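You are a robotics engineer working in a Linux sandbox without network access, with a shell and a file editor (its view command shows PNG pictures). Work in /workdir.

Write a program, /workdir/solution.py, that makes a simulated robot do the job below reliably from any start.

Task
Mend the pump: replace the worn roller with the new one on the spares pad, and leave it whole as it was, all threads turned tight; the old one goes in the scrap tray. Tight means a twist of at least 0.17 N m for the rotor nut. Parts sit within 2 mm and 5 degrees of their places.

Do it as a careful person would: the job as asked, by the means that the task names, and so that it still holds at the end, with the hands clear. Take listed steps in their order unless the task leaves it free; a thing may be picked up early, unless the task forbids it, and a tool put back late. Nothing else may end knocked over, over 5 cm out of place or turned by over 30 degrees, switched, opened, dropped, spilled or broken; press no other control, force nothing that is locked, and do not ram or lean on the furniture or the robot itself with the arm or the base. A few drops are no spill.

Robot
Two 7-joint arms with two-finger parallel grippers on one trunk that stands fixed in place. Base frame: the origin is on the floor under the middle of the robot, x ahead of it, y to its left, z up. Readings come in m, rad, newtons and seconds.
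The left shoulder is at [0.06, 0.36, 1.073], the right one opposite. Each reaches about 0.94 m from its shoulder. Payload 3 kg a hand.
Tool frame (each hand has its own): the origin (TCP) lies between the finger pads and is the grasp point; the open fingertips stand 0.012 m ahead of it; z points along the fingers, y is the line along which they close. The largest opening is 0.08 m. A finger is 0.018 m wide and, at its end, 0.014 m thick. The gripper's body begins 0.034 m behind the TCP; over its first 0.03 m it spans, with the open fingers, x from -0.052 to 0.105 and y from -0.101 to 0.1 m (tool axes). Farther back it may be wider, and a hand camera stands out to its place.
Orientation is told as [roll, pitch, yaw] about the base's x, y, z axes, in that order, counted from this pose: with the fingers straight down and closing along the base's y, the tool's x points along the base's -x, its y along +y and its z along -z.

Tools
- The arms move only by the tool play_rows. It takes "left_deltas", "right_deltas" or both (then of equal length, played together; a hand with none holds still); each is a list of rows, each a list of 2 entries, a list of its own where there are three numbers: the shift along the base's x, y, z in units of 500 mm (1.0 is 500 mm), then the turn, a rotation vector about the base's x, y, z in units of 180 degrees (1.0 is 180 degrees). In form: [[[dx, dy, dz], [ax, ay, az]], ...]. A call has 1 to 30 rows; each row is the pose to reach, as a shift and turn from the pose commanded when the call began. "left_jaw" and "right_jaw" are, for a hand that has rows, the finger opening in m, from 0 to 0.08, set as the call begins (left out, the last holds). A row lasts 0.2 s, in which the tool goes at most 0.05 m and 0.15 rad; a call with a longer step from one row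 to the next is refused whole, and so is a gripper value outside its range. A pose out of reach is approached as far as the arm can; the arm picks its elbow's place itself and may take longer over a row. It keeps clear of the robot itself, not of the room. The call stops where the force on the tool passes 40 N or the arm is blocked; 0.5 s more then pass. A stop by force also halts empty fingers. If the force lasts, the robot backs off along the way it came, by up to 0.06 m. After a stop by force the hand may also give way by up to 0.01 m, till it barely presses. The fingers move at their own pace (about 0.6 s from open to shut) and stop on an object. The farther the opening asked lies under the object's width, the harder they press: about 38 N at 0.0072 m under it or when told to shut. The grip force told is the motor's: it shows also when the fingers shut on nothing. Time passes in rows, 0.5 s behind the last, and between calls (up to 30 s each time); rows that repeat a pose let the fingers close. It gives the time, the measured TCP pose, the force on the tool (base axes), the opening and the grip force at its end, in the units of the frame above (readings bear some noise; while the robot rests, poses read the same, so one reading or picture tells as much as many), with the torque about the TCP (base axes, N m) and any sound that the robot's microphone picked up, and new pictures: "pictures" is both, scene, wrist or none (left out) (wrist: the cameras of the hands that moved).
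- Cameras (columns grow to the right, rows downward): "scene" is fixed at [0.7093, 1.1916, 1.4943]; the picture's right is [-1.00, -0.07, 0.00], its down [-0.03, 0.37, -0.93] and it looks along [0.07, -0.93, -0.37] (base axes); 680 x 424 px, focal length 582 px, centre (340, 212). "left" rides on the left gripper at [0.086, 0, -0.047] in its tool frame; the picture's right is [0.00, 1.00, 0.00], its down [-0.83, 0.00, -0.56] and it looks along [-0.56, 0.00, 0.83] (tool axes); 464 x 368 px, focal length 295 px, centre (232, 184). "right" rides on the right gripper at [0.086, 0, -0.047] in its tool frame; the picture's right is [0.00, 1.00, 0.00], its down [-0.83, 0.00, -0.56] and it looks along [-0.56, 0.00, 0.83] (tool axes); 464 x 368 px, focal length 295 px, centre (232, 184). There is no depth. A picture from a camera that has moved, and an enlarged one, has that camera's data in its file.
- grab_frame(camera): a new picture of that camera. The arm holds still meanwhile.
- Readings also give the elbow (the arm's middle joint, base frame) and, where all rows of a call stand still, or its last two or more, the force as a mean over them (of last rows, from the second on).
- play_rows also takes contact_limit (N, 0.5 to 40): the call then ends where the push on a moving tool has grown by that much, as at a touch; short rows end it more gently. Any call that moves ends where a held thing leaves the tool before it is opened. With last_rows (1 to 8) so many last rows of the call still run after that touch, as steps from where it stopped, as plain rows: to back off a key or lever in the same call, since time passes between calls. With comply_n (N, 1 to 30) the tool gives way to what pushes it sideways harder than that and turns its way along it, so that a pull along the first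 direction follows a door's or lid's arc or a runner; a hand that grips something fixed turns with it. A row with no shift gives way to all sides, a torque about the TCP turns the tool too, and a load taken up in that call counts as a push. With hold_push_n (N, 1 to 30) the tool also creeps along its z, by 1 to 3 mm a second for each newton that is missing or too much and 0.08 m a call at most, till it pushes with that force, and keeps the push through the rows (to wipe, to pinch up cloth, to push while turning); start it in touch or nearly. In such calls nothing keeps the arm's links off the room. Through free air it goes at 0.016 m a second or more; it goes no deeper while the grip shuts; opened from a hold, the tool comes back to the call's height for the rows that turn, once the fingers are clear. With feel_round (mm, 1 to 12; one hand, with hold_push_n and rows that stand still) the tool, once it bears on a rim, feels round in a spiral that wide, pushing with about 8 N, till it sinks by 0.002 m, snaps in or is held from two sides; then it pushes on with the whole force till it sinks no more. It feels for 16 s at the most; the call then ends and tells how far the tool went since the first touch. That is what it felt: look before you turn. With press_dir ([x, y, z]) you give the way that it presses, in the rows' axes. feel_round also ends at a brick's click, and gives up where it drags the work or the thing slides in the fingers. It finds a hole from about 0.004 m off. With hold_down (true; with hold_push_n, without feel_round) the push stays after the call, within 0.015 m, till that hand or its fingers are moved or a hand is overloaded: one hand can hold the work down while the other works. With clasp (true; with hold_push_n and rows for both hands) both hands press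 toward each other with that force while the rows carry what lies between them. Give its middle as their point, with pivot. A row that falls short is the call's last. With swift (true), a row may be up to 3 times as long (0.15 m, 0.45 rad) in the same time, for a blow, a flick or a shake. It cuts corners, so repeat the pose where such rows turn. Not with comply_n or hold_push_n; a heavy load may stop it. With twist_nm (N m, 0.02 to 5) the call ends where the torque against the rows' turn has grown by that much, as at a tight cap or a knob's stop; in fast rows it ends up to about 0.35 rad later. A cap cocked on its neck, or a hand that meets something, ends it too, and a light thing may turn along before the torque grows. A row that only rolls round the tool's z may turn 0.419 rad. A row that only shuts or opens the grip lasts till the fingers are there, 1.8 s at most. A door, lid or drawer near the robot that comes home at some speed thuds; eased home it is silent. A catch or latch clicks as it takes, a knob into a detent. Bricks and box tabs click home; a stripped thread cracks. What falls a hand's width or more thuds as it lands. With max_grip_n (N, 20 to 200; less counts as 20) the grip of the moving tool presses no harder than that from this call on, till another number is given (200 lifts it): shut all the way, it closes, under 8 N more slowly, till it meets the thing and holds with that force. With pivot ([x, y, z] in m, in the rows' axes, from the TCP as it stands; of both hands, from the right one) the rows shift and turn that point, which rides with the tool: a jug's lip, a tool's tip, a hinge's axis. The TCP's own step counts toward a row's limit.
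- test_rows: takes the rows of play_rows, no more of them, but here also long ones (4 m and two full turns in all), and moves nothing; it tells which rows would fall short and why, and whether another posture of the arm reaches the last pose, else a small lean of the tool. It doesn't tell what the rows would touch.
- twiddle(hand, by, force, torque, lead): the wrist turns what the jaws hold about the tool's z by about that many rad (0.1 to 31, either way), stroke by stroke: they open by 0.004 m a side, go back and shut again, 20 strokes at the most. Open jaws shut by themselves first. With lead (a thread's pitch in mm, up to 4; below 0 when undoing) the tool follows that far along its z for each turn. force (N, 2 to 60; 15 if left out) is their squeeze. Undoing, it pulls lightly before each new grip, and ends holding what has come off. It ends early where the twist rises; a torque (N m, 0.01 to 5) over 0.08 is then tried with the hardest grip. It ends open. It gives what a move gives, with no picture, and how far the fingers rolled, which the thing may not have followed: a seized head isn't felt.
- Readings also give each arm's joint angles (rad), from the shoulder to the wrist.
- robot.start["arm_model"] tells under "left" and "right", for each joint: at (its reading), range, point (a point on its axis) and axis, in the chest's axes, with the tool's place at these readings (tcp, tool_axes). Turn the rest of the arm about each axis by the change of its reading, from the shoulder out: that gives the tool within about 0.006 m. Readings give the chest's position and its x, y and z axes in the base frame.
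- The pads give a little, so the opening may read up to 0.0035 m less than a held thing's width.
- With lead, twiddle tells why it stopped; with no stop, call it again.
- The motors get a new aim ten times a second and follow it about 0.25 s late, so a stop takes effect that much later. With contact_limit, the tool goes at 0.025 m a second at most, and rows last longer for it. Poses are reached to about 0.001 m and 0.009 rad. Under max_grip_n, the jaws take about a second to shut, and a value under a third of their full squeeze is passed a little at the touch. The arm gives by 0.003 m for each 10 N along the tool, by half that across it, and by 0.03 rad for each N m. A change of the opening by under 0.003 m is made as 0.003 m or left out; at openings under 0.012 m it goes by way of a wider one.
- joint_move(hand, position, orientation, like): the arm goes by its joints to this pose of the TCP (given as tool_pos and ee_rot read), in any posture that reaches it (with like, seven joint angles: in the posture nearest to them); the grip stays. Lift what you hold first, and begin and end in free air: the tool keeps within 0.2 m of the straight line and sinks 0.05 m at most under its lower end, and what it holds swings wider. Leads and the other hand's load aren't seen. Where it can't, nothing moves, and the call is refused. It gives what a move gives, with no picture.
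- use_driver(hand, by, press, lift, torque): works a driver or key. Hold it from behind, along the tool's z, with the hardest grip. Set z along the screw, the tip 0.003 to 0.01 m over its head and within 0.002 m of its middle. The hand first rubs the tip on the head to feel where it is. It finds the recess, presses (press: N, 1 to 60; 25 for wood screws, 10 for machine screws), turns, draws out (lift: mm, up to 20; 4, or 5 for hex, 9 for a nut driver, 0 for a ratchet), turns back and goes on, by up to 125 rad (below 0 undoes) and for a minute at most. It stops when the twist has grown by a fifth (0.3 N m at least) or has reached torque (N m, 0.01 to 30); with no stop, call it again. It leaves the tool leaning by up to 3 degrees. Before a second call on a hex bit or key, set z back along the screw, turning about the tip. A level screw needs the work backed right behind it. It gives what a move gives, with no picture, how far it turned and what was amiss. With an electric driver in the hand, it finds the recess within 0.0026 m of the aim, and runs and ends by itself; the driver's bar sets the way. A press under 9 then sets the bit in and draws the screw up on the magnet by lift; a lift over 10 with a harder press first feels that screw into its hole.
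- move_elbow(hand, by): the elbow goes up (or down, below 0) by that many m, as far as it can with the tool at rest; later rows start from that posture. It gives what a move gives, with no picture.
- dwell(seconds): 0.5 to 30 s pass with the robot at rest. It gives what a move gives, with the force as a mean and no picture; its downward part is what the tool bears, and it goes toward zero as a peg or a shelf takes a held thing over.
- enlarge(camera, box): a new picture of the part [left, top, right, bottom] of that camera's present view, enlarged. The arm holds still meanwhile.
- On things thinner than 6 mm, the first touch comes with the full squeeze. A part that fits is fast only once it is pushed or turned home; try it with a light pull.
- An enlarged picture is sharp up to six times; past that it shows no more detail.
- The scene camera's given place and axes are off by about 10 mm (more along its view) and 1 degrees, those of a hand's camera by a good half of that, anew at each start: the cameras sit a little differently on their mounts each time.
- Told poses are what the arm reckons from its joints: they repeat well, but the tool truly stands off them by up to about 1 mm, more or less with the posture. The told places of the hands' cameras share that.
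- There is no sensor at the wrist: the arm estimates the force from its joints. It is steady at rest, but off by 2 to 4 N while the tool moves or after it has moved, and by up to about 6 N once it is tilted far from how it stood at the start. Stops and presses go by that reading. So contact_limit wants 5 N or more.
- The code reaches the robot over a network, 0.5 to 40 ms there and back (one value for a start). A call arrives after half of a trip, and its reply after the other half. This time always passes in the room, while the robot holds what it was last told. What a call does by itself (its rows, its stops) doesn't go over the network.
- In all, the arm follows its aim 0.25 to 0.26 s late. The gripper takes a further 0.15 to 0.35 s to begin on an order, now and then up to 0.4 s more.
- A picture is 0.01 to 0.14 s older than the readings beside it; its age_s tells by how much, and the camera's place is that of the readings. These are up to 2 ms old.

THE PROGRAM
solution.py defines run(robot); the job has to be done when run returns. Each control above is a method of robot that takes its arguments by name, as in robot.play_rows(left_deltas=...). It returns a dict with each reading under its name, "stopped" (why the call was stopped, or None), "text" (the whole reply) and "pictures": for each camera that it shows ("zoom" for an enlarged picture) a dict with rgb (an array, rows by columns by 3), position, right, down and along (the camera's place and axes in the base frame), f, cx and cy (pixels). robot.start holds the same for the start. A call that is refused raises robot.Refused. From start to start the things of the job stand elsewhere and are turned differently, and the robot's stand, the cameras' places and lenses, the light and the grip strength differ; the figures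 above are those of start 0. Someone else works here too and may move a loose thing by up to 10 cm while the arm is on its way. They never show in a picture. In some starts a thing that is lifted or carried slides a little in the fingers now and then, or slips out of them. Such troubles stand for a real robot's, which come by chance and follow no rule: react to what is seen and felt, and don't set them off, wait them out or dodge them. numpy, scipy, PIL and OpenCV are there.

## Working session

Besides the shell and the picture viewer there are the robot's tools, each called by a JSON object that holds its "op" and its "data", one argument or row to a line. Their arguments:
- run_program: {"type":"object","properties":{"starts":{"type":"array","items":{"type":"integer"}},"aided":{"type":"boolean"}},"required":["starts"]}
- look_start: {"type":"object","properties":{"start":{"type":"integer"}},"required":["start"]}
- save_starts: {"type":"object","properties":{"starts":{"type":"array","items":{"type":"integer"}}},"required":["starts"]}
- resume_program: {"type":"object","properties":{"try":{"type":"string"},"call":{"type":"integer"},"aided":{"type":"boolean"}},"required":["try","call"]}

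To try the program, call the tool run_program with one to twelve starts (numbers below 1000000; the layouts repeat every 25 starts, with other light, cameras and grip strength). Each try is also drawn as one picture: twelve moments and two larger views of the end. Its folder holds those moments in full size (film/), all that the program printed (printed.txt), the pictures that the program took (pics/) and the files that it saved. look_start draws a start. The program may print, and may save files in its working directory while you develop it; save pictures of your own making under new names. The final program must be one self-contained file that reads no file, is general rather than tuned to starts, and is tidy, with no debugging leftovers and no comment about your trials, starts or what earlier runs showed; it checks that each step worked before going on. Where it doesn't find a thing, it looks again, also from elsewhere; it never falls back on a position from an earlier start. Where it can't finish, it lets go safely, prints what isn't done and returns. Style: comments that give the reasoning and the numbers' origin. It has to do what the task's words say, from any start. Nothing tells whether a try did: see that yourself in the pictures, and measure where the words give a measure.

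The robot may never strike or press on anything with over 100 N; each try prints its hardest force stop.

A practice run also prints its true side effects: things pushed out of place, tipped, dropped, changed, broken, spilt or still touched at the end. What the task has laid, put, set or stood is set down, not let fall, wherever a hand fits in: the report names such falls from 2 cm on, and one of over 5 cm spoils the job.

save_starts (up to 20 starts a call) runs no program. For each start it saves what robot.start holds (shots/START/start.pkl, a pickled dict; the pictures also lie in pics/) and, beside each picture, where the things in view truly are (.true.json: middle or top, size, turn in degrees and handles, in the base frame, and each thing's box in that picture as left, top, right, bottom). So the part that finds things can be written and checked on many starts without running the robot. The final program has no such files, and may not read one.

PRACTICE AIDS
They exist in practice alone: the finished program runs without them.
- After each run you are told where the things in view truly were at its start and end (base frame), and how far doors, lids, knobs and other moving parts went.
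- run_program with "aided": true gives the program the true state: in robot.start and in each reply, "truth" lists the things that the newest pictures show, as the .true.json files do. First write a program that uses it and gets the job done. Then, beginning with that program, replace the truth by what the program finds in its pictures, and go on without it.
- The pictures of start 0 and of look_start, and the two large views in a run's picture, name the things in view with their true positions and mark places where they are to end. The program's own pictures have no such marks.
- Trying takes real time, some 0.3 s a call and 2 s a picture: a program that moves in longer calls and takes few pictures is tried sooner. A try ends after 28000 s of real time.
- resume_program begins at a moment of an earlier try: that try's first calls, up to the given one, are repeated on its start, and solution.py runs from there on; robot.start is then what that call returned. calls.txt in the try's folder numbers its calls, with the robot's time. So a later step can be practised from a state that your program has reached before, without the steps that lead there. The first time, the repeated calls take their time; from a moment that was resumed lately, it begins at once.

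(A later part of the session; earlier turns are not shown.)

```bash
cd /workdir; ps aux --sort=-%mem | head -8; ls; ls dev; for f in /tmp/a.txt /tmp/b.txt /tmp/c.txt; do echo == $f; tail -15 $f; done
```

```text
USER       PID %CPU %MEM    VSZ   RSS TTY      STAT START   TIME COMMAND
root         1  0.3  0.3  65608 13620 ?        S<Ll 09:42   1:04 /process_api --firecracker-init --addr 0.0.0.0:2024 --max-ws-buffer-size 32768 --block-local-connections --log-vsock-port 5002 --control-vsock-port 5001 --listen-vsock-port 2024 --tcp-readiness-only --auth-required
agent    16109  0.0  0.1   7112  4228 ?        R    14:40   0:00 ps aux --sort=-%mem
agent      445  0.0  0.0   6292  3524 ?        Ss   09:42   0:00 bash /dev/fd/3
agent    16105  0.0  0.0   6292  3516 ?        S    14:40   0:00 bash /dev/fd/3
agent    16110  0.0  0.0   7696  3196 ?        S    14:40   0:00 head -8
dev
pics
runs
shots
solution.py
start0
calls.py
dm.py
e1.py
e2.py
e3.py
e4.py
e5.py
e6.py
e7.py
e8.py
ed.py
edges.py
h.py
harvest.py
hv
hvlib.py
inh.py
ins.py
lay.py
lg.sh
lib.py
m.png
m13.pkl
m_scene0.png
m_scene1.png
m_w0.png
m_w1.png
m_w2.png
mk.sh
mont.py
mounts.pkl
rec.py
replay.py
slips.py
sol.py
sol_a.py
sol_b.py
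sol_v1.py
src
sv_cache.py
t1.py
t2.py
t3.py
t_b.py
t_b0.py
t_c.py
t_cal.py
t_cal2.py
t_coarse.py
t_col.py
t_dim.py
t_dim2.py
t_ex.py
t_fit.py
t_ih.py
t_l.py
t_l2.py
t_map.py
t_nut.py
t_p.py
t_q.py
t_q2.py
t_room.py
t_room2.py
t_sv.py
t_sv2.py
t_sv3.py
t_v.py
t_v2.py
tw.py
vis0.py
== /tmp/a.txt
sol_b plate,roller good 18/22 q [60.  65.9 70.5] null [] 805s
   ('23_125:212', False, 53) ('24_129:273', False, 56) ('23_125:212', False, 53) ('24_129:273', False, 44)
== /tmp/b.txt
== /tmp/c.txttail: cannot open '/tmp/c.txt' for reading: No such file or directory
```

```bash
cd /workdir; sed -n 1,420p dev/sol.py
```

```text
"""Replace the worn roller of a peristaltic pump."""
from dataclasses import dataclass, field
from itertools import combinations
from typing import NamedTuple

import cv2
import numpy as np
from scipy.optimize import least_squares
from scipy.spatial.transform import Rotation

UP = np.array([0.0, 0.0, 1.0])
USUAL_BENCH = 0.87
FINGERTIP, PAD_MIDDLE, STAND_OFF = 0.012, 0.007, 0.038
ARM_LENGTH, WRIST_OFFSET, HAND_LENGTH = 0.719, 0.088, 0.207
PITCH, THREAD_TURNS = 0.001, 6
SHAFT_TOP, PIN_TOP, TRACK_TOP = 0.120, 0.097, 0.080
TRAY_FLOOR, TRAY_RIM, PAD_TOP = 0.004, 0.025, 0.003
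PLATE_SPAN = 0.066
JAW_MARGIN = 0.01
MATCH = 0.45
THIRD = 2 * np.pi / 3
FLIP = Rotation.from_euler("x", np.pi)


class Stuck(Exception):
    """The job cannot go on."""


class Mishap(Exception):
    """A step went wrong in a way that another attempt may mend."""


class Crowded(Mishap):
    """There is no room for the hand at a part."""

    def __init__(self, part):
        super().__init__(f"there is no room for the hand at the {part.name}")
        self.part = part


class Slipped(Mishap):
    """The held part left the fingers."""


# ---------------------------------------------------------------- geometry

def about_z(angle):
    return Rotation.from_rotvec(np.multiply.outer(angle, UP))


def towards(angle):
    return np.stack([np.cos(angle), np.sin(angle), 0 * angle], axis=-1)


def wrap(angle, period=2 * np.pi):
    return (angle + period / 2) % period - period / 2


def distance(a, b):
    return np.linalg.norm(np.asarray(a)[..., :2] - np.asarray(b)[..., :2], axis=-1)


def lean_and_yaw(attitude):
    *_, z, w = attitude.as_quat()
    yaw = wrap(2 * np.arctan2(z, w))
    return (attitude * about_z(-yaw)).as_rotvec(), yaw


def pairings(*choices):
    return [values.ravel() for values in np.meshgrid(*choices, indexing="ij")]


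# ---------------------------------------------------------------- the parts

def rim(points, outward, face, convex):
    end = np.broadcast_to(face * UP, points.shape)
    return np.c_[points, np.cross(UP, outward), end, outward if convex else end, np.zeros(len(points))].reshape(-1, 4, 13)


def circle(radius, z, face, middle=0, convex=True, arcs=12):
    outward = towards(np.linspace(0, 2 * np.pi, 4 * arcs, endpoint=False))
    return rim(middle + radius * outward + z * UP, outward, face, convex)


def hole(radius, z, face, middle=0):
    return circle(radius, z, face, middle, convex=False, arcs=6)


def cylinder(radius, bottom, top):
    heights = np.linspace(bottom, top, 2 + 4 * round((top - bottom) / 0.004))[1:-1]
    flanks = [[*(z * UP), *(side * UP), *UP, *-UP, radius] for side in (1, -1) for z in heights]
    return np.concatenate([circle(radius, bottom, -1), circle(radius, top, 1), np.reshape(flanks, (-1, 4, 13))])


def rounded_triangle(corners, radius, z, face):
    rims = []
    for corner, following in zip(corners, np.roll(corners, -1, axis=0)):
        outward = towards(np.arctan2(corner[1], corner[0]) + np.linspace(-THIRD / 2, THIRD / 2, 16))
        rims.append(rim(corner + (radius - 0.0004) * outward + z * UP, outward, face, True))
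        side = np.linspace(corner, following, 24) + radius * outward[-1] + z * UP
        rims.append(rim(side, np.tile(outward[-1], (24, 1)), face, True))
    return np.concatenate(rims)


PINS = 0.028 * towards(np.pi + np.arange(3) * THIRD)
KNOB_RIMS = np.concatenate([circle(0.014, 0.104, 1), circle(0.014, 0.099, -1), circle(0.011, 0.082, -1)])
NUT_RIMS = np.concatenate([cylinder(0.0122, 0.004, 0.014), hole(0.0033, 0.014, 1), hole(0.0033, 0, -1),
                           hole(0.0082, 0, -1)])
PLATE_RIMS = np.concatenate([rounded_triangle(PINS, 0.012, 0.005, 1), rounded_triangle(PINS, 0.012, 0, -1),
                             circle(0.013, 0.016, 1, convex=False), hole(0.0033, 0.016, 1), hole(0.0033, 0, -1),
                             *(hole(0.003, z, face, pin) for pin in PINS for z, face in ((0.005, 1), (0, -1)))])
ROLLER_RIMS = np.concatenate([cylinder(0.0104, 0, 0.028), hole(0.003, 0.028, 1), hole(0.003, 0, -1)])
ROTOR_RIMS = np.concatenate([circle(0.038, 0, 1, arcs=24), *(circle(0.0104, 0.028, 1, pin) for pin in PINS[1:])])

BLACK = ((-0.14, 0.24), (-0.2, 0.35), (-9, -0.55))
PALE = ((-0.15, 0.14), (-0.17, 0.2), (-1.3, 9))
BRASS = ((0.1, 0.7), (0.97, 9), (-9, 9))
BLUE = ((-0.75, -0.1), (-0.8, -0.18), (-9, 9))
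BROWN = ((0.18, 0.68), (0.33, 0.97), (-9, 9))
RED = ((0.72, 9), (-0.25, 0.25), (-9, 9))
GREEN = ((-9, -0.4), (0.08, 0.55), (-9, 9))


@dataclass(eq=False)
class Part:
    name: str
    rims: np.ndarray
    radius: float
    height: float
    seat: float
    colour: tuple
    blob: tuple
    entry: float = 0.0
    diameter: float = 0.0
    grip_height: float = 0.0
    keyed: bool = False
    tumbles: bool = False
    place: np.ndarray = field(default_factory=lambda: np.zeros(3))
    attitude: Rotation = field(default_factory=Rotation.identity)
    spot: np.ndarray = None

    @property
    def axis(self):
        return self.attitude.apply(UP)

    @property
    def yaw(self):
        return lean_and_yaw(self.attitude)[1]

    @property
    def face_down(self):
        return self.keyed and self.axis[2] < -0.3

    @property
    def width(self):
        return PLATE_SPAN if self.face_down else self.diameter

    @property
    def middle(self):
        return self.place + self.axis * self.height / 2

    @property
    def top(self):
        return self.middle[2] + self.half_height(self.axis)

    def half_height(self, axis):
        return self.height / 2 * abs(axis[..., 2]) + self.radius * np.hypot(axis[..., 0], axis[..., 1])

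    def put(self, middle, attitude):
        self.place, self.attitude = middle - attitude.apply(UP) * self.height / 2, attitude


@dataclass
class Grip:
    middle: np.ndarray
    attitude: Rotation

    @property
    def straight(self):
        return self.attitude.apply(UP)[2] > 0.999


# ---------------------------------------------------------------- pictures

def blur(image, sigma):
    return cv2.GaussianBlur(image, (0, 0), sigma)


def ramp(value, low, high):
    return np.clip((value - low) / (high - low), 0, 1).astype(np.float32)


class Grid:
    def __init__(self, middle, size, cell):
        self.cell = cell
        self.corner = np.asarray(middle)[:2] - np.asarray(size) / 2
        self.shape = (round(size[0] / cell), round(size[1] / cell))

    def place(self, cells):
        return self.corner + np.asarray(cells) * self.cell

    def places(self):
        return self.place(np.moveaxis(np.indices(self.shape), 0, -1))

    def peak(self, image):
        return self.place(np.unravel_index(image.argmax(), self.shape))

    def read(self, image, places):
        cells = np.clip(np.rint((places[..., :2] - self.corner) / self.cell).astype(int), 0, np.array(self.shape) - 1)
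        return image[cells[..., 0], cells[..., 1]]

    def disc(self, radius):
        return cv2.getStructuringElement(cv2.MORPH_ELLIPSE, (2 * round(radius / self.cell) + 1,) * 2)

    def ring_mean(self, image, inner, outer):
        half = int(outer / self.cell)
        radius = np.hypot(*np.mgrid[-half:half + 1, -half:half + 1]) * self.cell
        ring = ((radius >= inner) & (radius <= outer)).astype(np.float32)
        return cv2.filter2D(image, -1, ring / ring.sum())

    def swell(self, image, margin):
        return cv2.dilate(np.float32(image), self.disc(margin))

    def room(self, blocked):
        return cv2.distanceTransform(np.uint8(~blocked), cv2.DIST_L2, 5) * self.cell


class Camera:
    def __init__(self):
        self.mount = np.zeros(6)
        self.white = None


class View:
    def __init__(self, picture, camera):
        self.camera, self.f = camera, picture["f"]
        self.centre = np.array([picture["cx"], picture["cy"]]) - 0.5
        self.told_place = np.array(picture["position"], float)
        self.told_axes = Rotation.from_matrix(np.column_stack([picture[k] for k in ("right", "down", "along")]))
        self.clear_rows = int(self.centre[1] + 0.22 * self.f)
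        rgb = np.float32(picture["rgb"])
        if camera.white is None:
            camera.white = np.median(rgb[:self.clear_rows], axis=(0, 1))
        self.balanced = rgb / camera.white
        self.colour = np.log(0.85 * self.balanced + 0.15)
        self.grey = self.colour.mean(axis=2)
        self.masks = {}

    def mask(self, colour):
        if colour not in self.masks:
            red, green, blue = cv2.split(np.log(blur(self.balanced, np.sqrt(self.f / 300)) + 0.05))
            self.masks[colour] = np.min([ramp(np.minimum(value - low, high - value), -0.05, 0.05) for value, (low, high)
                                         in zip((red - green, green - blue, (red + green + blue) / 3), colour)], axis=0)
        return self.masks[colour]

    def pose(self):
        shift, turn = np.split(self.camera.mount, 2)
        return self.told_place + self.told_axes.apply(shift), (self.told_axes * Rotation.from_rotvec(turn)).as_matrix()

    def project(self, points):
        place, axes = self.pose()
        local = (points - place) @ axes
        return self.centre + self.f * local[..., :2] / np.maximum(local[..., 2:], 1e-3)

    def on_level(self, pixels, z):
        place, axes = self.pose()
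        rays = np.c_[(pixels - self.centre) / self.f, np.ones(len(pixels))] @ axes.T
        return place[:2] + rays[:, :2] * (z - place[2]) / rays[:, 2:]

    def from_above(self, image, grid, z):
        place, axes = self.pose()
        lens = np.array([[self.f, 0, self.centre[0]], [0, self.f, self.centre[1]], [0, 0, 1]])
        plane = np.column_stack([(0, grid.cell, 0), (grid.cell, 0, 0), np.r_[grid.corner, z] - place])
        return cv2.warpPerspective(image[:self.clear_rows], lens @ axes.T @ plane, grid.shape[::-1],
                                   flags=cv2.INTER_LINEAR | cv2.WARP_INVERSE_MAP)

    def covers(self, grid, z, margin):
        seen = self.from_above(np.ones_like(self.grey), grid, z)
        return cv2.erode(seen, grid.disc(margin)) > 0.99


def grain(view, grid, z):
    flat = view.from_above(view.grey, grid, z)
    fine = blur(flat, 0.8) - blur(flat, 3)
    return view.covers(grid, z, 0.005) * fine / np.sqrt(blur(fine ** 2, 5) + 1e-4)


def match_patches(first, second, reach, half=16):
    found, wide = [], half + reach
    for row in range(wide, first.shape[0] - wide, 24):
        for col in range(wide, first.shape[1] - wide, 24):
            patch = np.s_[row - half:row + half, col - half:col + half]
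            if not (first[patch].all() and second[patch].all()):
                continue
            window = second[row - wide:row + wide, col - wide:col + wide]
            fit = cv2.matchTemplate(window, first[patch], cv2.TM_CCOEFF_NORMED)
            _, best, _, (j, i) = cv2.minMaxLoc(fit)
            if best < 0.55 or not (0 < i < 2 * reach and 0 < j < 2 * reach):
                continue
            before, after = np.array([fit[i - 1, j], fit[i, j - 1]]), np.array([fit[i + 1, j], fit[i, j + 1]])
            sharpness = 2 * best - before - after
            if sharpness.min() > 0.04:
                found.append([(row, col), (row + i - reach, col + j - reach) + (after - before) / (2 * sharpness)])
    return np.reshape(found, (-1, 2, 2))


def calibrate(views, grid, bench):
    camera = views[0].camera
    for reach in (30, 20, 4):
        pairs = []
        for (a, grain_a), (b, grain_b) in combinations([(view, grain(view, grid, bench)) for view in views], 2):
            places = np.insert(grid.place(match_patches(grain_a, grain_b, reach)), 2, bench, axis=2)
            pairs.append((a, a.project(places[:, 0]), b, b.project(places[:, 1])))
        weights = np.concatenate([np.full((len(in_a), 1), np.sqrt(4 / (len(in_a) + 12))) for _, in_a, _, _ in pairs])

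        def misfit(mount):
            camera.mount = mount
            gaps = np.concatenate([a.on_level(in_a, bench) - b.on_level(in_b, bench) for a, in_a, b, in_b in pairs])
            return np.r_[(weights * np.arcsinh(gaps / 0.0005)).ravel(), mount / 0.006]

        camera.mount = least_squares(misfit, camera.mount, x_scale=0.01, method="lm").x
    return len(weights) > 150


def bare_bench(views, grid, z):
    agreement = np.zeros(grid.shape, np.float32)
    for a, b in combinations([grain(view, grid, z) for view in views], 2):
        energy = np.sqrt((blur(a * a, 4) + 0.05) * (blur(b * b, 4) + 0.05))
        for shift in ((0, 0), (0, 1), (1, 0), (0, -1), (-1, 0)):
            agreement = np.maximum(agreement, blur(a * np.roll(b, shift, (0, 1)), 4) / energy)
    bare = cv2.morphologyEx(np.uint8(blur(agreement, 2) > 0.62), cv2.MORPH_CLOSE, grid.disc(0.004))
    return cv2.morphologyEx(bare, cv2.MORPH_OPEN, grid.disc(0.012)) > 0


def mean_over_views(views, grid, z, score):
    seen = [view.covers(grid, z, 0.012) for view in views]
    return np.sum([covered * score(view) for view, covered in zip(views, seen)], axis=0) / (np.sum(seen, axis=0) + 0.5)


def coloured_patch(views, grid, z, colour):
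    share = mean_over_views(views, grid, z, lambda view: view.from_above(view.mask(colour), grid, z))
    mask = cv2.morphologyEx(np.uint8(share > 0.4), cv2.MORPH_OPEN, grid.disc(0.004))
    outlines = [cv2.convexHull(outline) for outline in cv2.findContours(mask, cv2.RETR_EXTERNAL, cv2.CHAIN_APPROX_SIMPLE)[0]]
    return cv2.drawContours(0 * mask, sorted(outlines, key=cv2.contourArea)[-1:], -1, 1, cv2.FILLED) > 0


def likeness(views, grid, part, foot):
    level, face, *around = part.blob

    def score(view):
        image = view.from_above(view.mask(part.colour) * (1 + view.grey * (part.colour is PALE)), grid, foot + level)
        return grid.ring_mean(image, *face) - np.max([grid.ring_mean(image, *ring) for ring in around], axis=0)

    return mean_over_views(views, grid, foot + level, score)


def novelty(earlier, grid, z):
    def score(view):
        change = view.from_above(view.colour, grid, z) - earlier[view].from_above(earlier[view].colour, grid, z)
        change = np.linalg.norm(blur(change, 0.7) - blur(change, 8), axis=2)
        change = change / (change + 0.15)
        return grid.ring_mean(change, 0, 0.01) - grid.ring_mean(change, 0.024, 0.032)

    return mean_over_views(list(earlier), grid, z, score)


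def pump_likeness(views, grid, z):
    total = 0
    for view in views:
        blue = view.mask(BLUE)
        dark = ramp(-blur(view.grey, 1), 0.1, 0.4) * (1 - blue)
        total += (grid.ring_mean(view.from_above(blue, grid, z), 0, 0.032)
                  * grid.ring_mean(view.from_above(dark, grid, z - 0.02), 0.046, 0.06))
    return total / len(views)


def contrast(view, part, places, turns, gap, offset=0.0):
    eye, axes = view.pose()
    turns, places = np.float32(axes.T @ turns), np.float32((places - eye) @ axes)
    vectors = (np.float32(part.rims[..., :12]).reshape(-1, 3) @ turns.transpose(0, 2, 1)).reshape(len(turns), -1, 4, 4, 3)
    points = vectors[..., 0, :] + places[:, None, None]
    across = np.cross(points / np.linalg.norm(points, axis=-1, keepdims=True), vectors[..., 1, :])
    length = np.linalg.norm(across, axis=-1, keepdims=True)
    image = blur(np.dstack([view.colour, view.mask(part.colour)]), max(0.7, 0.6 * gap * view.f / np.linalg.norm(places[0])))
    sides = []
    for shift in (offset - gap, offset + gap):
        spots = points + np.float32(part.rims[..., 12:] + shift) * across / length
        pixels = np.float32(view.centre + view.f * spots[..., :2] / spots[..., 2:]).reshape(len(turns), -1, 2)
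        seen = cv2.remap(image, pixels, None, cv2.INTER_LINEAR, borderValue=(np.nan,) * 4)
        sides.append(seen.reshape(len(turns), -1, 4, 4).mean(axis=2))
    in_sight = np.sum(vectors[:, :, 1, 2:] * points[:, :, 1:2], axis=3).min(axis=2) <= 0
    step = np.linalg.norm((sides[1] - sides[0]) * (1, 1, 1, 0.5), axis=2)
    return np.nan_to_num([step, np.maximum(*sides)[..., 3], in_sight * length[:, :, 1, 0]])


N0, S0, SH, GF, KK, B0, DE, NS = 700, 1.0, 0.75, 1.0, 10, 0.3, 0.8, 0.6  #DEV
class Fit(NamedTuple):
    match: float
    evidence: float
    place: np.ndarray
    attitude: Rotation


def fit(views, part, place, attitude, doubts):
    random = np.random.default_rng(0)
    spread = np.diag(doubts)[np.flatnonzero(doubts)]
    pivot = part.rims[..., 2].mean() * UP
    size = np.abs(part.rims[..., :3] - pivot).max()

    def posed(trials):
        changes = trials @ spread
        turns = (attitude * Rotation.from_rotvec(changes[:, 3:])).as_matrix()
        return place + attitude.apply(pivot) + changes[:, :3] - turns @ pivot, turns

    def contrasts(*arguments):
        return np.concatenate([contrast(view, part, *arguments) for view in views], axis=2)

    trials = random.uniform(-1, 1, (N0 * len(spread), len(spread)))
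    extent = np.max(spread * (1, 1, 1, size, size, size))
    for scatter in S0 * len(trials) ** (-1 / len(spread)) * SH ** np.arange(12):
```

```bash
cd /workdir; sed -n 420,850p dev/sol.py
```

```text
    for scatter in S0 * len(trials) ** (-1 / len(spread)) * SH ** np.arange(12):
        step, own, length = contrasts(*posed(trials), np.clip(GF * scatter * extent, 0.00025 * len(views), size / 10))
        ranking = np.argsort(-np.sum(length * (own + 0.5) * (step / (step + 0.15) - B0), axis=1))
        best = trials[ranking[:len(trials) // 100 + KK]]
        parents, first, second = random.choice(best, (3, 100 * len(spread)))
        trials = np.r_[best, random.normal(parents, scatter * NS) + random.uniform(0, DE, (len(parents), 1)) * (first - second)]
    places, turns = posed(best[:5].mean(axis=0, keepdims=True))
    gap = max(0.0003, 1.8 * np.linalg.norm(place - views[0].told_place) / views[0].f)
    (inside, *_), (step, own, length), (outside, *_) = (contrasts(places, turns, gap, offset * gap) for offset in (-3, 0, 3))
    sharp = length * (step > 1.2 * np.maximum(inside, outside) + 0.01)
    match = min(sharp.sum(), 3 * sharp[own > 0.3].sum()) / length.sum()
    return Fit(match, np.sum(length * (step / (step + 0.15) - 0.3)), places[0], Rotation.from_matrix(turns[0]))


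# ---------------------------------------------------------------- one arm

class Hand:
    def __init__(self, robot, name):
        self.robot, self.name, self.reading = robot, name, robot.start
        self.side = 1 if name == "left" else -1
        model = robot.start["arm_model"][name]
        self.shoulder = np.add(robot.start["chest position"], model["point"][0])
        self.roll_sign = np.sign(model["axis"][6][2])
        self.roll_range = np.sort(self.roll_sign * np.array(model["range"][6]))
        self.aim = self.attitude
        self.camera = Camera()
        self.trued = False
        self.holding = None
        self.heard = ""

    def read(self, what):
        return np.array(self.reading[f"{self.name}_{what}"])

    @property
    def tcp(self):
        return self.read("tool_pos")

    @property
    def attitude(self):
        return Rotation.from_euler("xyz", self.read("ee_rot"))

    @property
    def yaw(self):
        return lean_and_yaw(self.attitude)[1]

    @property
    def wrist_roll(self):
        return self.roll_sign * self.read("joint angles")[6]

    def spare_reach(self, points, attitudes=about_z(0)):
        along, across = np.split(attitudes.inv().apply(points - self.shoulder)[..., ::-1], [1], axis=-1)
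        return ARM_LENGTH - np.hypot(along[..., 0] + HAND_LENGTH, np.linalg.norm(across, axis=-1) - WRIST_OFFSET)

    def roll_for(self, points, attitudes):
        wrist = points + attitudes.apply(UP * HAND_LENGTH) - self.shoulder
        forearm = attitudes.inv().apply(towards(np.arctan2(wrist[..., 1], wrist[..., 0])) - 0.4 * UP)
        return -np.arctan2(forearm[..., 1], forearm[..., 0])

    def reaches(self, points, attitudes):
        off_centre = abs(wrap(self.roll_for(points, attitudes) - self.roll_range.mean()))
        return (self.spare_reach(points, attitudes) > 0.002) & (off_centre < np.ptp(self.roll_range) / 2 - 0.35)

    def within_reach(self, point, attitude):
        axis = np.cross(point - self.shoulder, UP)
        for lean in np.arange(0, 0.9, 0.01):
            leant = Rotation.from_rotvec(lean * axis / np.linalg.norm(axis)) * attitude
            if self.spare_reach(point, leant) > 0:
                return leant
        raise Mishap("a place is out of the arm's reach")

    def play(self, rows, jaw=None, **options):
        options[f"{self.name}_deltas"] = [[list(shift / 0.5), list(turn / np.pi)] for shift, turn in rows]
        if jaw is not None:
            options[f"{self.name}_jaw"] = jaw
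        self.reading = self.robot.play_rows(**options)
        self.heard += str(self.reading.get("heard"))
        stopped = self.reading["stopped"] or ""
        if self.holding and ("left the tool" in stopped or self.read("finger_gap") < self.holding.width - 0.008):
            raise Slipped(f"the {self.holding.name} slipped out of the fingers")
        return stopped

    def go(self, point, attitude, step, **options):
        self.aim = self.aim if attitude is None else attitude
        end = self.within_reach(point, self.aim)
        end_lean, end_yaw = lean_and_yaw(end)
        for _ in range(8):
            lean, yaw = lean_and_yaw(self.attitude)
            middle = self.roll_range.mean() - self.wrist_roll
            roll = middle + wrap(self.roll_for(point, end) - self.roll_for(self.tcp, self.attitude) - middle)
            shift, tip, turn = point - self.tcp, end_lean - lean, roll + wrap(end_yaw - yaw - roll)
            count = 1 + int(max(np.linalg.norm(shift) / step, (abs(turn) + np.linalg.norm(tip)) / 0.14))
            rows = []
            for share in np.arange(1, min(count, 26) + 1) / count:
                between = Rotation.from_rotvec(lean + share * tip) * about_z(yaw + share * turn)
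                rows.append((share * shift, (between * self.attitude.inv()).as_rotvec()))
            stopped = self.play(rows, **options)
            if stopped or len(rows) == count:
                return stopped
        return "the arm makes no headway"

    def move(self, point, attitude=None, jaw=None, **options):
        stopped = self.go(point, attitude, 0.02 if self.holding else 0.04, jaw=jaw, **options)
        if stopped:
            raise Mishap(stopped)

    def settle(self, point, attitude=None):
        for _ in range(3):
            self.move(point, attitude, contact_limit=12)
            if np.linalg.norm(self.tcp - point) < 0.0005:
                break
        if np.linalg.norm(self.tcp - point) > 0.002 or (self.attitude * self.aim.inv()).magnitude() > 0.06:
            raise Mishap("the arm fell short of its pose")

    def feel_to(self, point, force=7):
        return bool(self.go(point, None, 0.0015, contact_limit=force))

    def shift(self, rise, count=1, **options):
        return self.play([(UP * rise * (i + 1) / count, 0 * UP) for i in range(count)], **options)

    def press(self, force):
        self.shift(0, 8, hold_push_n=force)

    def set_jaws(self, opening):
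        self.shift(0, 2, jaw=opening)

    def roll(self, angle, rise, step=0.4, **options):
        count = 1 + int(abs(angle) / step)
        stopped = self.play([(UP * rise * share, UP * angle * share) for share in np.arange(1, count + 1) / count], **options)
        self.aim = about_z(self.yaw)
        return stopped

    def look(self):
        self.whole_view = View(self.robot.grab_frame(camera=self.name)["pictures"][self.name], self.camera)
        self.whole_attitude, self.whole_tcp = self.attitude, self.tcp
        return self.whole_view

    def look_at(self, point, radius):
        point = self.whole_tcp + (self.whole_attitude * self.attitude.inv()).apply(point - self.tcp)
        view = self.whole_view
        size = np.array(view.grey.shape[::-1])
        share = np.clip(2 * view.f * radius / np.linalg.norm(point - view.told_place) / size[1], 1 / 6, 0.9)
        corner = np.clip(view.project(point) - share * size / 2, 0, (1 - share) * size)
        box = [int(edge) for edge in (*corner, *(corner + share * size))]
        return View(self.robot.enlarge(camera=self.name, box=box)["pictures"]["zoom"], self.camera)


def hand_outline(width):
    points = [(x, y, z) for x, z in ((-0.04, 0.034), (-0.02, 0.034), (0, 0.034), (0.02, 0.034), (0.036, 0.034), (0.051, 0.043))
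              for y in np.linspace(-0.101, 0.101, 15)]
    points += [(x, y, z) for x, z in ((-0.055, 0.035), (-0.07, 0.036), (-0.085, 0.044), (-0.099, 0.052), (-0.118, 0.09))
               for y in (-0.03, -0.01, 0.01, 0.03)]
    points += [(*(0.055 * towards(angle))[:2], z) for angle in np.arange(8) * np.pi / 4 for z in (0.08, 0.12, 0.16, 0.2, 0.24)]
    points += [(x, side * ((width + JAW_MARGIN) / 2 + y), z) for x in (-0.009, 0, 0.009) for side in (1, -1)
               for y, z in ((-0.004, -FINGERTIP), (0.005, -FINGERTIP), (0.014, -FINGERTIP), (0.02, 0.01), (0.026, 0.025))]
    return np.array(points)


# ---------------------------------------------------------------- the job

YAWS = np.radians(np.arange(-180, 180, 10))
SURVEY = [(-0.09, 0.30, 0.26, 0), (-0.03, 0.26, 0.21, 1.2), (-0.03, 0.26, 0.21, -1.2),
          (-0.03, 0.26, 0.21, 0), (0.0, 0.14, 0.28, 0), (-0.11, 0.08, 0.26, 0)]


class Job:
    def __init__(self, robot):
        self.robot = robot
        self.hands = [Hand(robot, "left"), Hand(robot, "right")]
        self.hand = self.pump_hand = self.grip = self.stray = self.lost = None
        self.bench = USUAL_BENCH
        self.guard = Part("guard", KNOB_RIMS, radius=0.063, height=0.104, seat=0.050, entry=TRACK_TOP,
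                          diameter=0.028, grip_height=0.097, colour=BLACK, blob=(0.093, (0, 0.011), (0.026, 0.032)))
        self.nut = Part("rotor nut", NUT_RIMS, radius=0.0125, height=0.014, seat=0.107, entry=SHAFT_TOP, tumbles=True,
                        diameter=0.025, grip_height=0.014, colour=BRASS, blob=(0.012, (0.005, 0.011), (0.017, 0.023)))
        self.plate = Part("rotor plate", PLATE_RIMS, radius=0.041, height=0.016, seat=0.091, entry=SHAFT_TOP, keyed=True,
                          diameter=0.026, grip_height=0.019, colour=BLUE, blob=(0.005, (0, 0.026), (0.044, 0.052)))
        roller = dict(rims=ROLLER_RIMS, radius=0.0105, height=0.028, seat=0.063, entry=PIN_TOP, tumbles=True,
                      diameter=0.021, grip_height=0.027)
        self.worn = Part("worn roller", colour=BROWN, blob=(0.018, (0, 0.009), (0.022, 0.028)), **roller)
        self.new = Part("new roller", colour=PALE, blob=(0.029, (0.005, 0.009), (0, 0.002), (0.012, 0.017)), **roller)
        self.rotor = Part("rotor", ROTOR_RIMS, radius=0.039, height=0.034, seat=0.063, keyed=True,
                          colour=PALE, blob=(0.008, (0, 0.032), (0.046, 0.058)))
        self.parts = [self.guard, self.nut, self.plate, self.worn, self.new]
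        self.fitted = [self.worn, self.plate, self.nut, self.guard]
        self.engaged = THREAD_TURNS

    # ------------------------------------------------------------ getting about

    def at(self, place, height):
        return np.r_[place[:2], self.bench + height]

    def use(self, hand):
        if self.hand not in (None, hand):
            self.withdraw(self.hand)
        self.hand = hand

    def pump_hands(self):
        spare = [hand.spare_reach(self.at(self.rotor.place, 0.16)) for hand in self.hands]
        return [hand for hand, reach in zip(self.hands, spare) if reach >= min(max(spare), 0.01)]

    def choose_hand(self, place, hands=None):
        point = self.at(place, 0.06)
        self.use(max(hands or self.hands, key=lambda hand: min(hand.spare_reach(point), 0.02) + 0.005 * (hand is self.hand)))

    def withdraw(self, hand):
        hand.move(np.r_[hand.tcp[:2], max(hand.tcp[2], self.bench + 0.2)])
        hand.move(hand.shoulder + (0.39, hand.side * 0.09, 0.15), about_z(0), jaw=0.08)

    def safe_level(self):
        held = self.hand.holding
        tallest = max([self.bench + SHAFT_TOP + (self.lost.height if self.lost else 0)]
                      + [part.top for part in self.parts if part is not held])
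        hanging = held.grip_height + (0 if self.grip.straight else held.radius / 2) if held else 0
        return tallest + 0.014 + max(hanging, FINGERTIP + 0.005)

    def rise(self):
        if self.hand.tcp[2] < self.safe_level() - 0.003:
            self.hand.move(np.r_[self.hand.tcp[:2], self.safe_level()])

    def travel(self, point, attitude, jaw=None):
        self.rise()
        self.hand.move(np.r_[point[:2], max(point[2], self.safe_level())], attitude, jaw)
        if point[2] < self.safe_level():
            self.hand.move(point, contact_limit=12)

    def look_from(self, point, yaw=0.0):
        self.travel(point, about_z(yaw), jaw=0.08)
        return self.hand.look()

    # ------------------------------------------------------------ the first look round

    def find_pump(self):
        grid, level = Grid((0.7, 0), (0.7, 1.3), 0.004), self.bench + self.plate.seat
        views = [View(self.robot.start["pictures"][hand.name], hand.camera) for hand in self.hands]
        for aside in (0.2, 0.4, None):
            score = pump_likeness(views, grid, level)
            if score.max() > 0.07:
                return self.place_pump(grid.peak(score), 0.0)
            if aside is None:
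                raise Stuck("the pump is not in sight")
            for hand in self.hands:
                hand.move(self.at((0.58, hand.side * aside), 0.35), about_z(0))
            views = [hand.look() for hand in self.hands]

    def place_pump(self, middle, yaw):
        self.rotor.place, self.rotor.attitude = self.at(middle, self.rotor.seat), about_z(yaw)
        for part in self.fitted:
            part.place, part.attitude = self.seat_of(part), self.rotor.attitude

    def seat_of(self, part):
        offset = self.rotor.attitude.apply(PINS[0]) if part in (self.worn, self.new) else 0
        return self.at(self.rotor.place + offset, part.seat + (part is self.nut) * (THREAD_TURNS - self.engaged) * PITCH)

    def look_round(self, hand):
        self.use(hand)
        return [self.look_from(self.at(self.origin + (ahead, hand.side * aside, 0), height), yaw)
                for ahead, aside, height, yaw in SURVEY]

    def survey(self):
        self.find_pump()
        self.origin = pump = self.rotor.place
        self.hands.sort(key=lambda hand: hand.spare_reach(pump))
        self.hand = self.hands[1]
        self.first_views = {hand: self.look_round(hand) for hand in self.hands}

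        def calibrate_both():
            for hand, views in self.first_views.items():
                if not calibrate(views, Grid(pump + (0, hand.side * 0.22, 0), (0.42, 0.52), 0.001), self.bench):
                    raise Stuck(f"the {hand.name} camera shows too little of the bench to be calibrated")

        calibrate_both()
        views, near = sum(self.first_views.values(), []), Grid(pump, (0.2, 0.2), 0.002)
        self.place_pump(near.peak(pump_likeness(views, near, self.bench + self.plate.seat + 0.005)), 0.0)
        self.map_bench(views)
        self.measure_pump(true_up=False)
        self.bench = self.gauge(self.guard, 0.025) - self.guard.seat - self.guard.height
        calibrate_both()
        self.place_pump(self.rotor.place, 0.0)
        self.new.place = next(iter(self.candidates(self.new, views, {})), self.at(pump, 0))
        for part in (self.guard, self.plate, self.nut):
            part.spot, _ = self.plan_parking(part, Grip(UP * (part.height / 2 - part.grip_height), about_z(0)))

    def map_bench(self, views):
        self.grid = grid = Grid(self.rotor.place + (0.03, 0, 0), (0.56, 1.1), 0.0012)
        self.places = grid.places()
        self.tray = coloured_patch(views, grid, self.bench + 0.6 * TRAY_RIM, RED)
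        self.pad = coloured_patch(views, grid, self.bench + PAD_TOP, GREEN)
        bare = bare_bench(views, grid, self.bench)
        known = bare | self.tray | self.pad | (np.abs(self.places - self.rotor.place[:2]).max(axis=2) < 0.1)
        self.table = grid.room(~(cv2.morphologyEx(np.uint8(known), cv2.MORPH_CLOSE, grid.disc(0.025)) > 0)) > 0.012
        self.bare = bare & self.table
        self.surroundings = 1.4 * np.maximum(grid.room(self.table) - 0.006, 0) * (self.places[..., 0] > self.rotor.place[0] - 0.08)

    def find_tray(self):
        for _ in range(4):
            if self.tray.any():
                middle = self.tray_middle()
                self.choose_hand(middle)
                views = [self.look_from(self.at(middle + (-0.06, aside, 0), 0.22)) for aside in (0, self.hand.side * 0.06)]
            else:
                middle, views = None, self.look_round(self.hands[0]) + self.look_round(self.hands[1])
            self.tray = coloured_patch(views, self.grid, self.bench + 0.6 * TRAY_RIM, RED)
            self.tray &= self.tray.sum() * self.grid.cell ** 2 > 0.002
            if middle is not None and self.tray.any() and distance(middle, self.tray_middle()) < 0.015:
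                return
        raise Stuck("the scrap tray is not to be found")

    def tray_middle(self):
        return self.at(np.mean(self.places[self.tray], axis=0), TRAY_FLOOR)

    # ------------------------------------------------------------ room for the hand

    def heights(self, without, planned=False):
        tray = self.tray * np.where(self.grid.room(~self.tray) < 0.008, TRAY_RIM, TRAY_FLOOR)
        squared = about_z(wrap(self.rotor.yaw, THIRD)).as_matrix()[:2, :2]
        along, across = np.moveaxis((self.places - self.rotor.place[:2]) @ squared, 2, 0)
        radii = np.hypot(along, across)
        shapes = [((abs(along) < 0.075) & (abs(across) < 0.075), self.guard.seat), (radii < 0.06, self.rotor.seat),
                  ((abs(along + 0.08) < 0.011) & (abs(abs(across) - 0.043) < 0.008), 0.04),
                  ((abs(radii - 0.047) < 0.007) & (along > -0.6 * radii), TRACK_TOP), (radii < 0.0055, SHAFT_TOP)]
        shapes += [(distance(self.places, self.rotor.place + pin) < radius, PIN_TOP)
                   for pin, radius in zip(self.rotor.attitude.apply(PINS), (0.003, self.new.radius, self.new.radius))]
        for part in self.parts:
            if part is not without:
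                radius = max(part.radius, distance(part.place, part.middle) + 0.5 * part.radius)
                shapes.append((distance(self.places, part.middle) < radius, part.top - self.bench))
                if planned and part.spot is not None:
                    shapes.append((distance(self.places, part.spot) < part.radius, part.height + PAD_TOP))
        return np.max([self.surroundings, tray, self.pad * PAD_TOP] + [inside * top for inside, top in shapes], axis=0)

    def best_pose(self, part, points, attitudes, costs, width=None):
        costs = np.where(self.hand.reaches(points, attitudes), costs, np.inf)
        heights, outline = self.heights(part), hand_outline(width or part.width)
        outline = np.r_[outline, outline + UP * STAND_OFF]
        maps = [(self.bench + self.grid.swell(heights, margin), price)
                for margin, price in ((0.002, np.inf), (0.005, 0.2), (0.009, 0.1), (0.016, 0.1))]
        least, best = np.inf, None
        for batch in np.array_split(np.argsort(costs), 1 + len(costs) // 1000):
            if costs[batch[0]] >= least:
                break
            hands = points[batch, None] + outline @ attitudes[batch].as_matrix().transpose(0, 2, 1)
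            totals = costs[batch] + sum(np.where((hands[..., 2] < self.grid.read(tops, hands) + 0.0005).any(axis=1), price, 0)
                                        for tops, price in maps)
            if totals.min() < least:
                least, best = totals.min(), batch[totals.argmin()]
        if best is None:
            raise Crowded(part)
        print(f"P {part.name} {np.round(points[best], 3)} {np.round(attitudes[best].as_euler('ZYX', degrees=True))} cost {costs[best]:.2f} {least:.2f}")  #DEV
        return best

    def plan_grip(self, part):
        slant = 180 if part.tumbles else 90 if part.keyed and not part.face_down else 35
        headings = np.pi / 6 + np.arange(6) * np.pi / 3 if part.face_down else YAWS - part.yaw
        yaws, slants, backs = pairings(headings, np.radians(np.arange(-slant, slant + 1, 5)), PAD_MIDDLE + np.arange(4) * 0.0017)
        if part.face_down:
            pads = PINS[abs(towards(yaws + np.pi / 2) @ PINS.T).argmax(axis=1)] / 4 + 0.005 * UP
        else:
            pads = np.outer(part.grip_height - PAD_MIDDLE + 0.005 * part.keyed * abs(np.sin(slants)), UP)
        pitches = slants + np.pi * part.face_down
        attitudes = part.attitude * about_z(yaws) * Rotation.from_euler("y", pitches[:, None])
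        wrists = attitudes.apply(UP)
        points = part.place + part.attitude.apply(pads) + backs[:, None] * wrists
        costs = (abs(slants) + 0.3 * (slants != 0) + 40 * backs + 0.02 * attitudes.magnitude()
                 + np.where(wrists[:, 2] < 0.5, np.inf, 0))
        best = self.best_pose(part, points, attitudes, costs)
        return points[best], attitudes[best]

    def plan_rest(self, part, grip, spots, spot_costs):
        yaws, pitches = pairings(YAWS, np.radians(np.arange(-60, 61, 5)))
        attitudes = Rotation.from_euler("ZY", np.c_[yaws, pitches])
        axes = (attitudes * grip.attitude).apply(UP)
        tilts = np.arccos(np.clip(abs(axes[:, 2]) if part in (self.worn, self.new) else axes[:, 2], -1, 1))
        costs = 0.02 * abs(yaws) + np.select(
            [tilts < 0.4, part.tumbles & (abs(tilts - np.pi / 2) < 0.1), tilts > np.pi - 0.1],
            [2 * tilts, 1.5 + 0.3 * axes[:, 0] + abs(axes[:, 2]), 3.0], np.inf)
        i, j = pairings(np.arange(len(spots)), np.flatnonzero(np.isfinite(costs)))
        middles = spots[i] + UP * part.half_height(axes[j])[:, None]
        best = self.best_pose(part, middles - attitudes[j].apply(grip.middle), attitudes[j], spot_costs[i] + costs[j])
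        return spots[i[best]], attitudes[j[best]]

    def plan_parking(self, part, grip):
        heights, grid = self.heights(part, planned=True), self.grid
        spots = []
        for floor, ground, margin in ((0, self.bare, part.radius + 0.008), (PAD_TOP, self.pad, max(0.025, 0.7 * part.radius))):
            fits = (grid.room(~ground) > margin) & (grid.room(heights > floor + 0.001) > part.radius + 0.008)
            spots.append(np.insert(self.places[::7, ::7][fits[::7, ::7]], 2, self.bench + floor, axis=1))
        spots = np.concatenate(spots)
        if not len(spots):
            raise Stuck(f"there is no room on the bench for the {part.name}")
        others = [other.spot if other in self.fitted else other.place for other in self.parts if other is not part]
        others = [place for place in others if place is not None] + [self.tray_middle()] * bool(self.tray.any())
        apart = part.radius + (0.13 if part is self.guard else 0.06)
        costs = (distance(spots, self.rotor.place)
                 + 1.0 * (np.max([hand.spare_reach(spots + UP * (part.height + 0.04)) for hand in self.pump_hands()], axis=0) < 0.005)
                 + 4 * np.maximum(0.07 - grid.read(grid.room(~self.table), spots), 0)
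                 + 5 * sum(np.maximum(apart - distance(spots, place), 0) for place in others))
        return self.plan_rest(part, grip, spots, costs)

    # ------------------------------------------------------------ finding parts

    def view_point(self, part):
        return np.r_[part.middle[:2], max(part.top + 0.055, self.safe_level())]

    def close_up(self, part, doubt):
        reach = np.abs(part.rims[..., :2]).max()
        return self.hand.look_at(part.place + part.axis * part.rims[..., 2].mean(), reach + doubt + 0.012)

    def measure(self, part, doubt):
        doubts = (doubt, doubt, 0, 0, 0, 0.15 * part.keyed)
        match, _, place, attitude = fit([self.close_up(part, doubt)], part, part.place, part.attitude, doubts)
        print(f"M {part.name} {np.round(place, 4)} d{np.round((place - part.place)[:2] * 1000, 1)} yaw {lean_and_yaw(attitude)[1]:.3f} q{match:.2f}")  #DEV
        if match >= MATCH:
            part.place, part.attitude = place, attitude
        return match >= MATCH

    def examine(self, part):
        x, y, _ = self.rotor.place - part.middle
        heading = np.clip(np.arctan2(y, x), -1.2, 1.2) * (0.06 < np.hypot(x, y) < 0.14)
        point = self.view_point(part)
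        inward = (self.hand.shoulder - point) / distance(self.hand.shoulder, point) * (1, 1, 0)
        point += inward * np.clip(-self.hand.spare_reach(point), 0, 0.07)
        views = []
        for yaw in (0.8, -0.8):
            self.travel(point, about_z(heading + yaw), jaw=0.08)
            views.append(self.close_up(part, 0.018))
        return self.recognise(part, views)

    def likely_poses(self, part, views):
        level, spin, pivot = about_z(part.yaw), THIRD / 2 * part.keyed, part.rims[..., 2].mean() * UP
        guesses = [(level, 0), (level, 0.55)]
        if part not in (self.guard, self.rotor):
```

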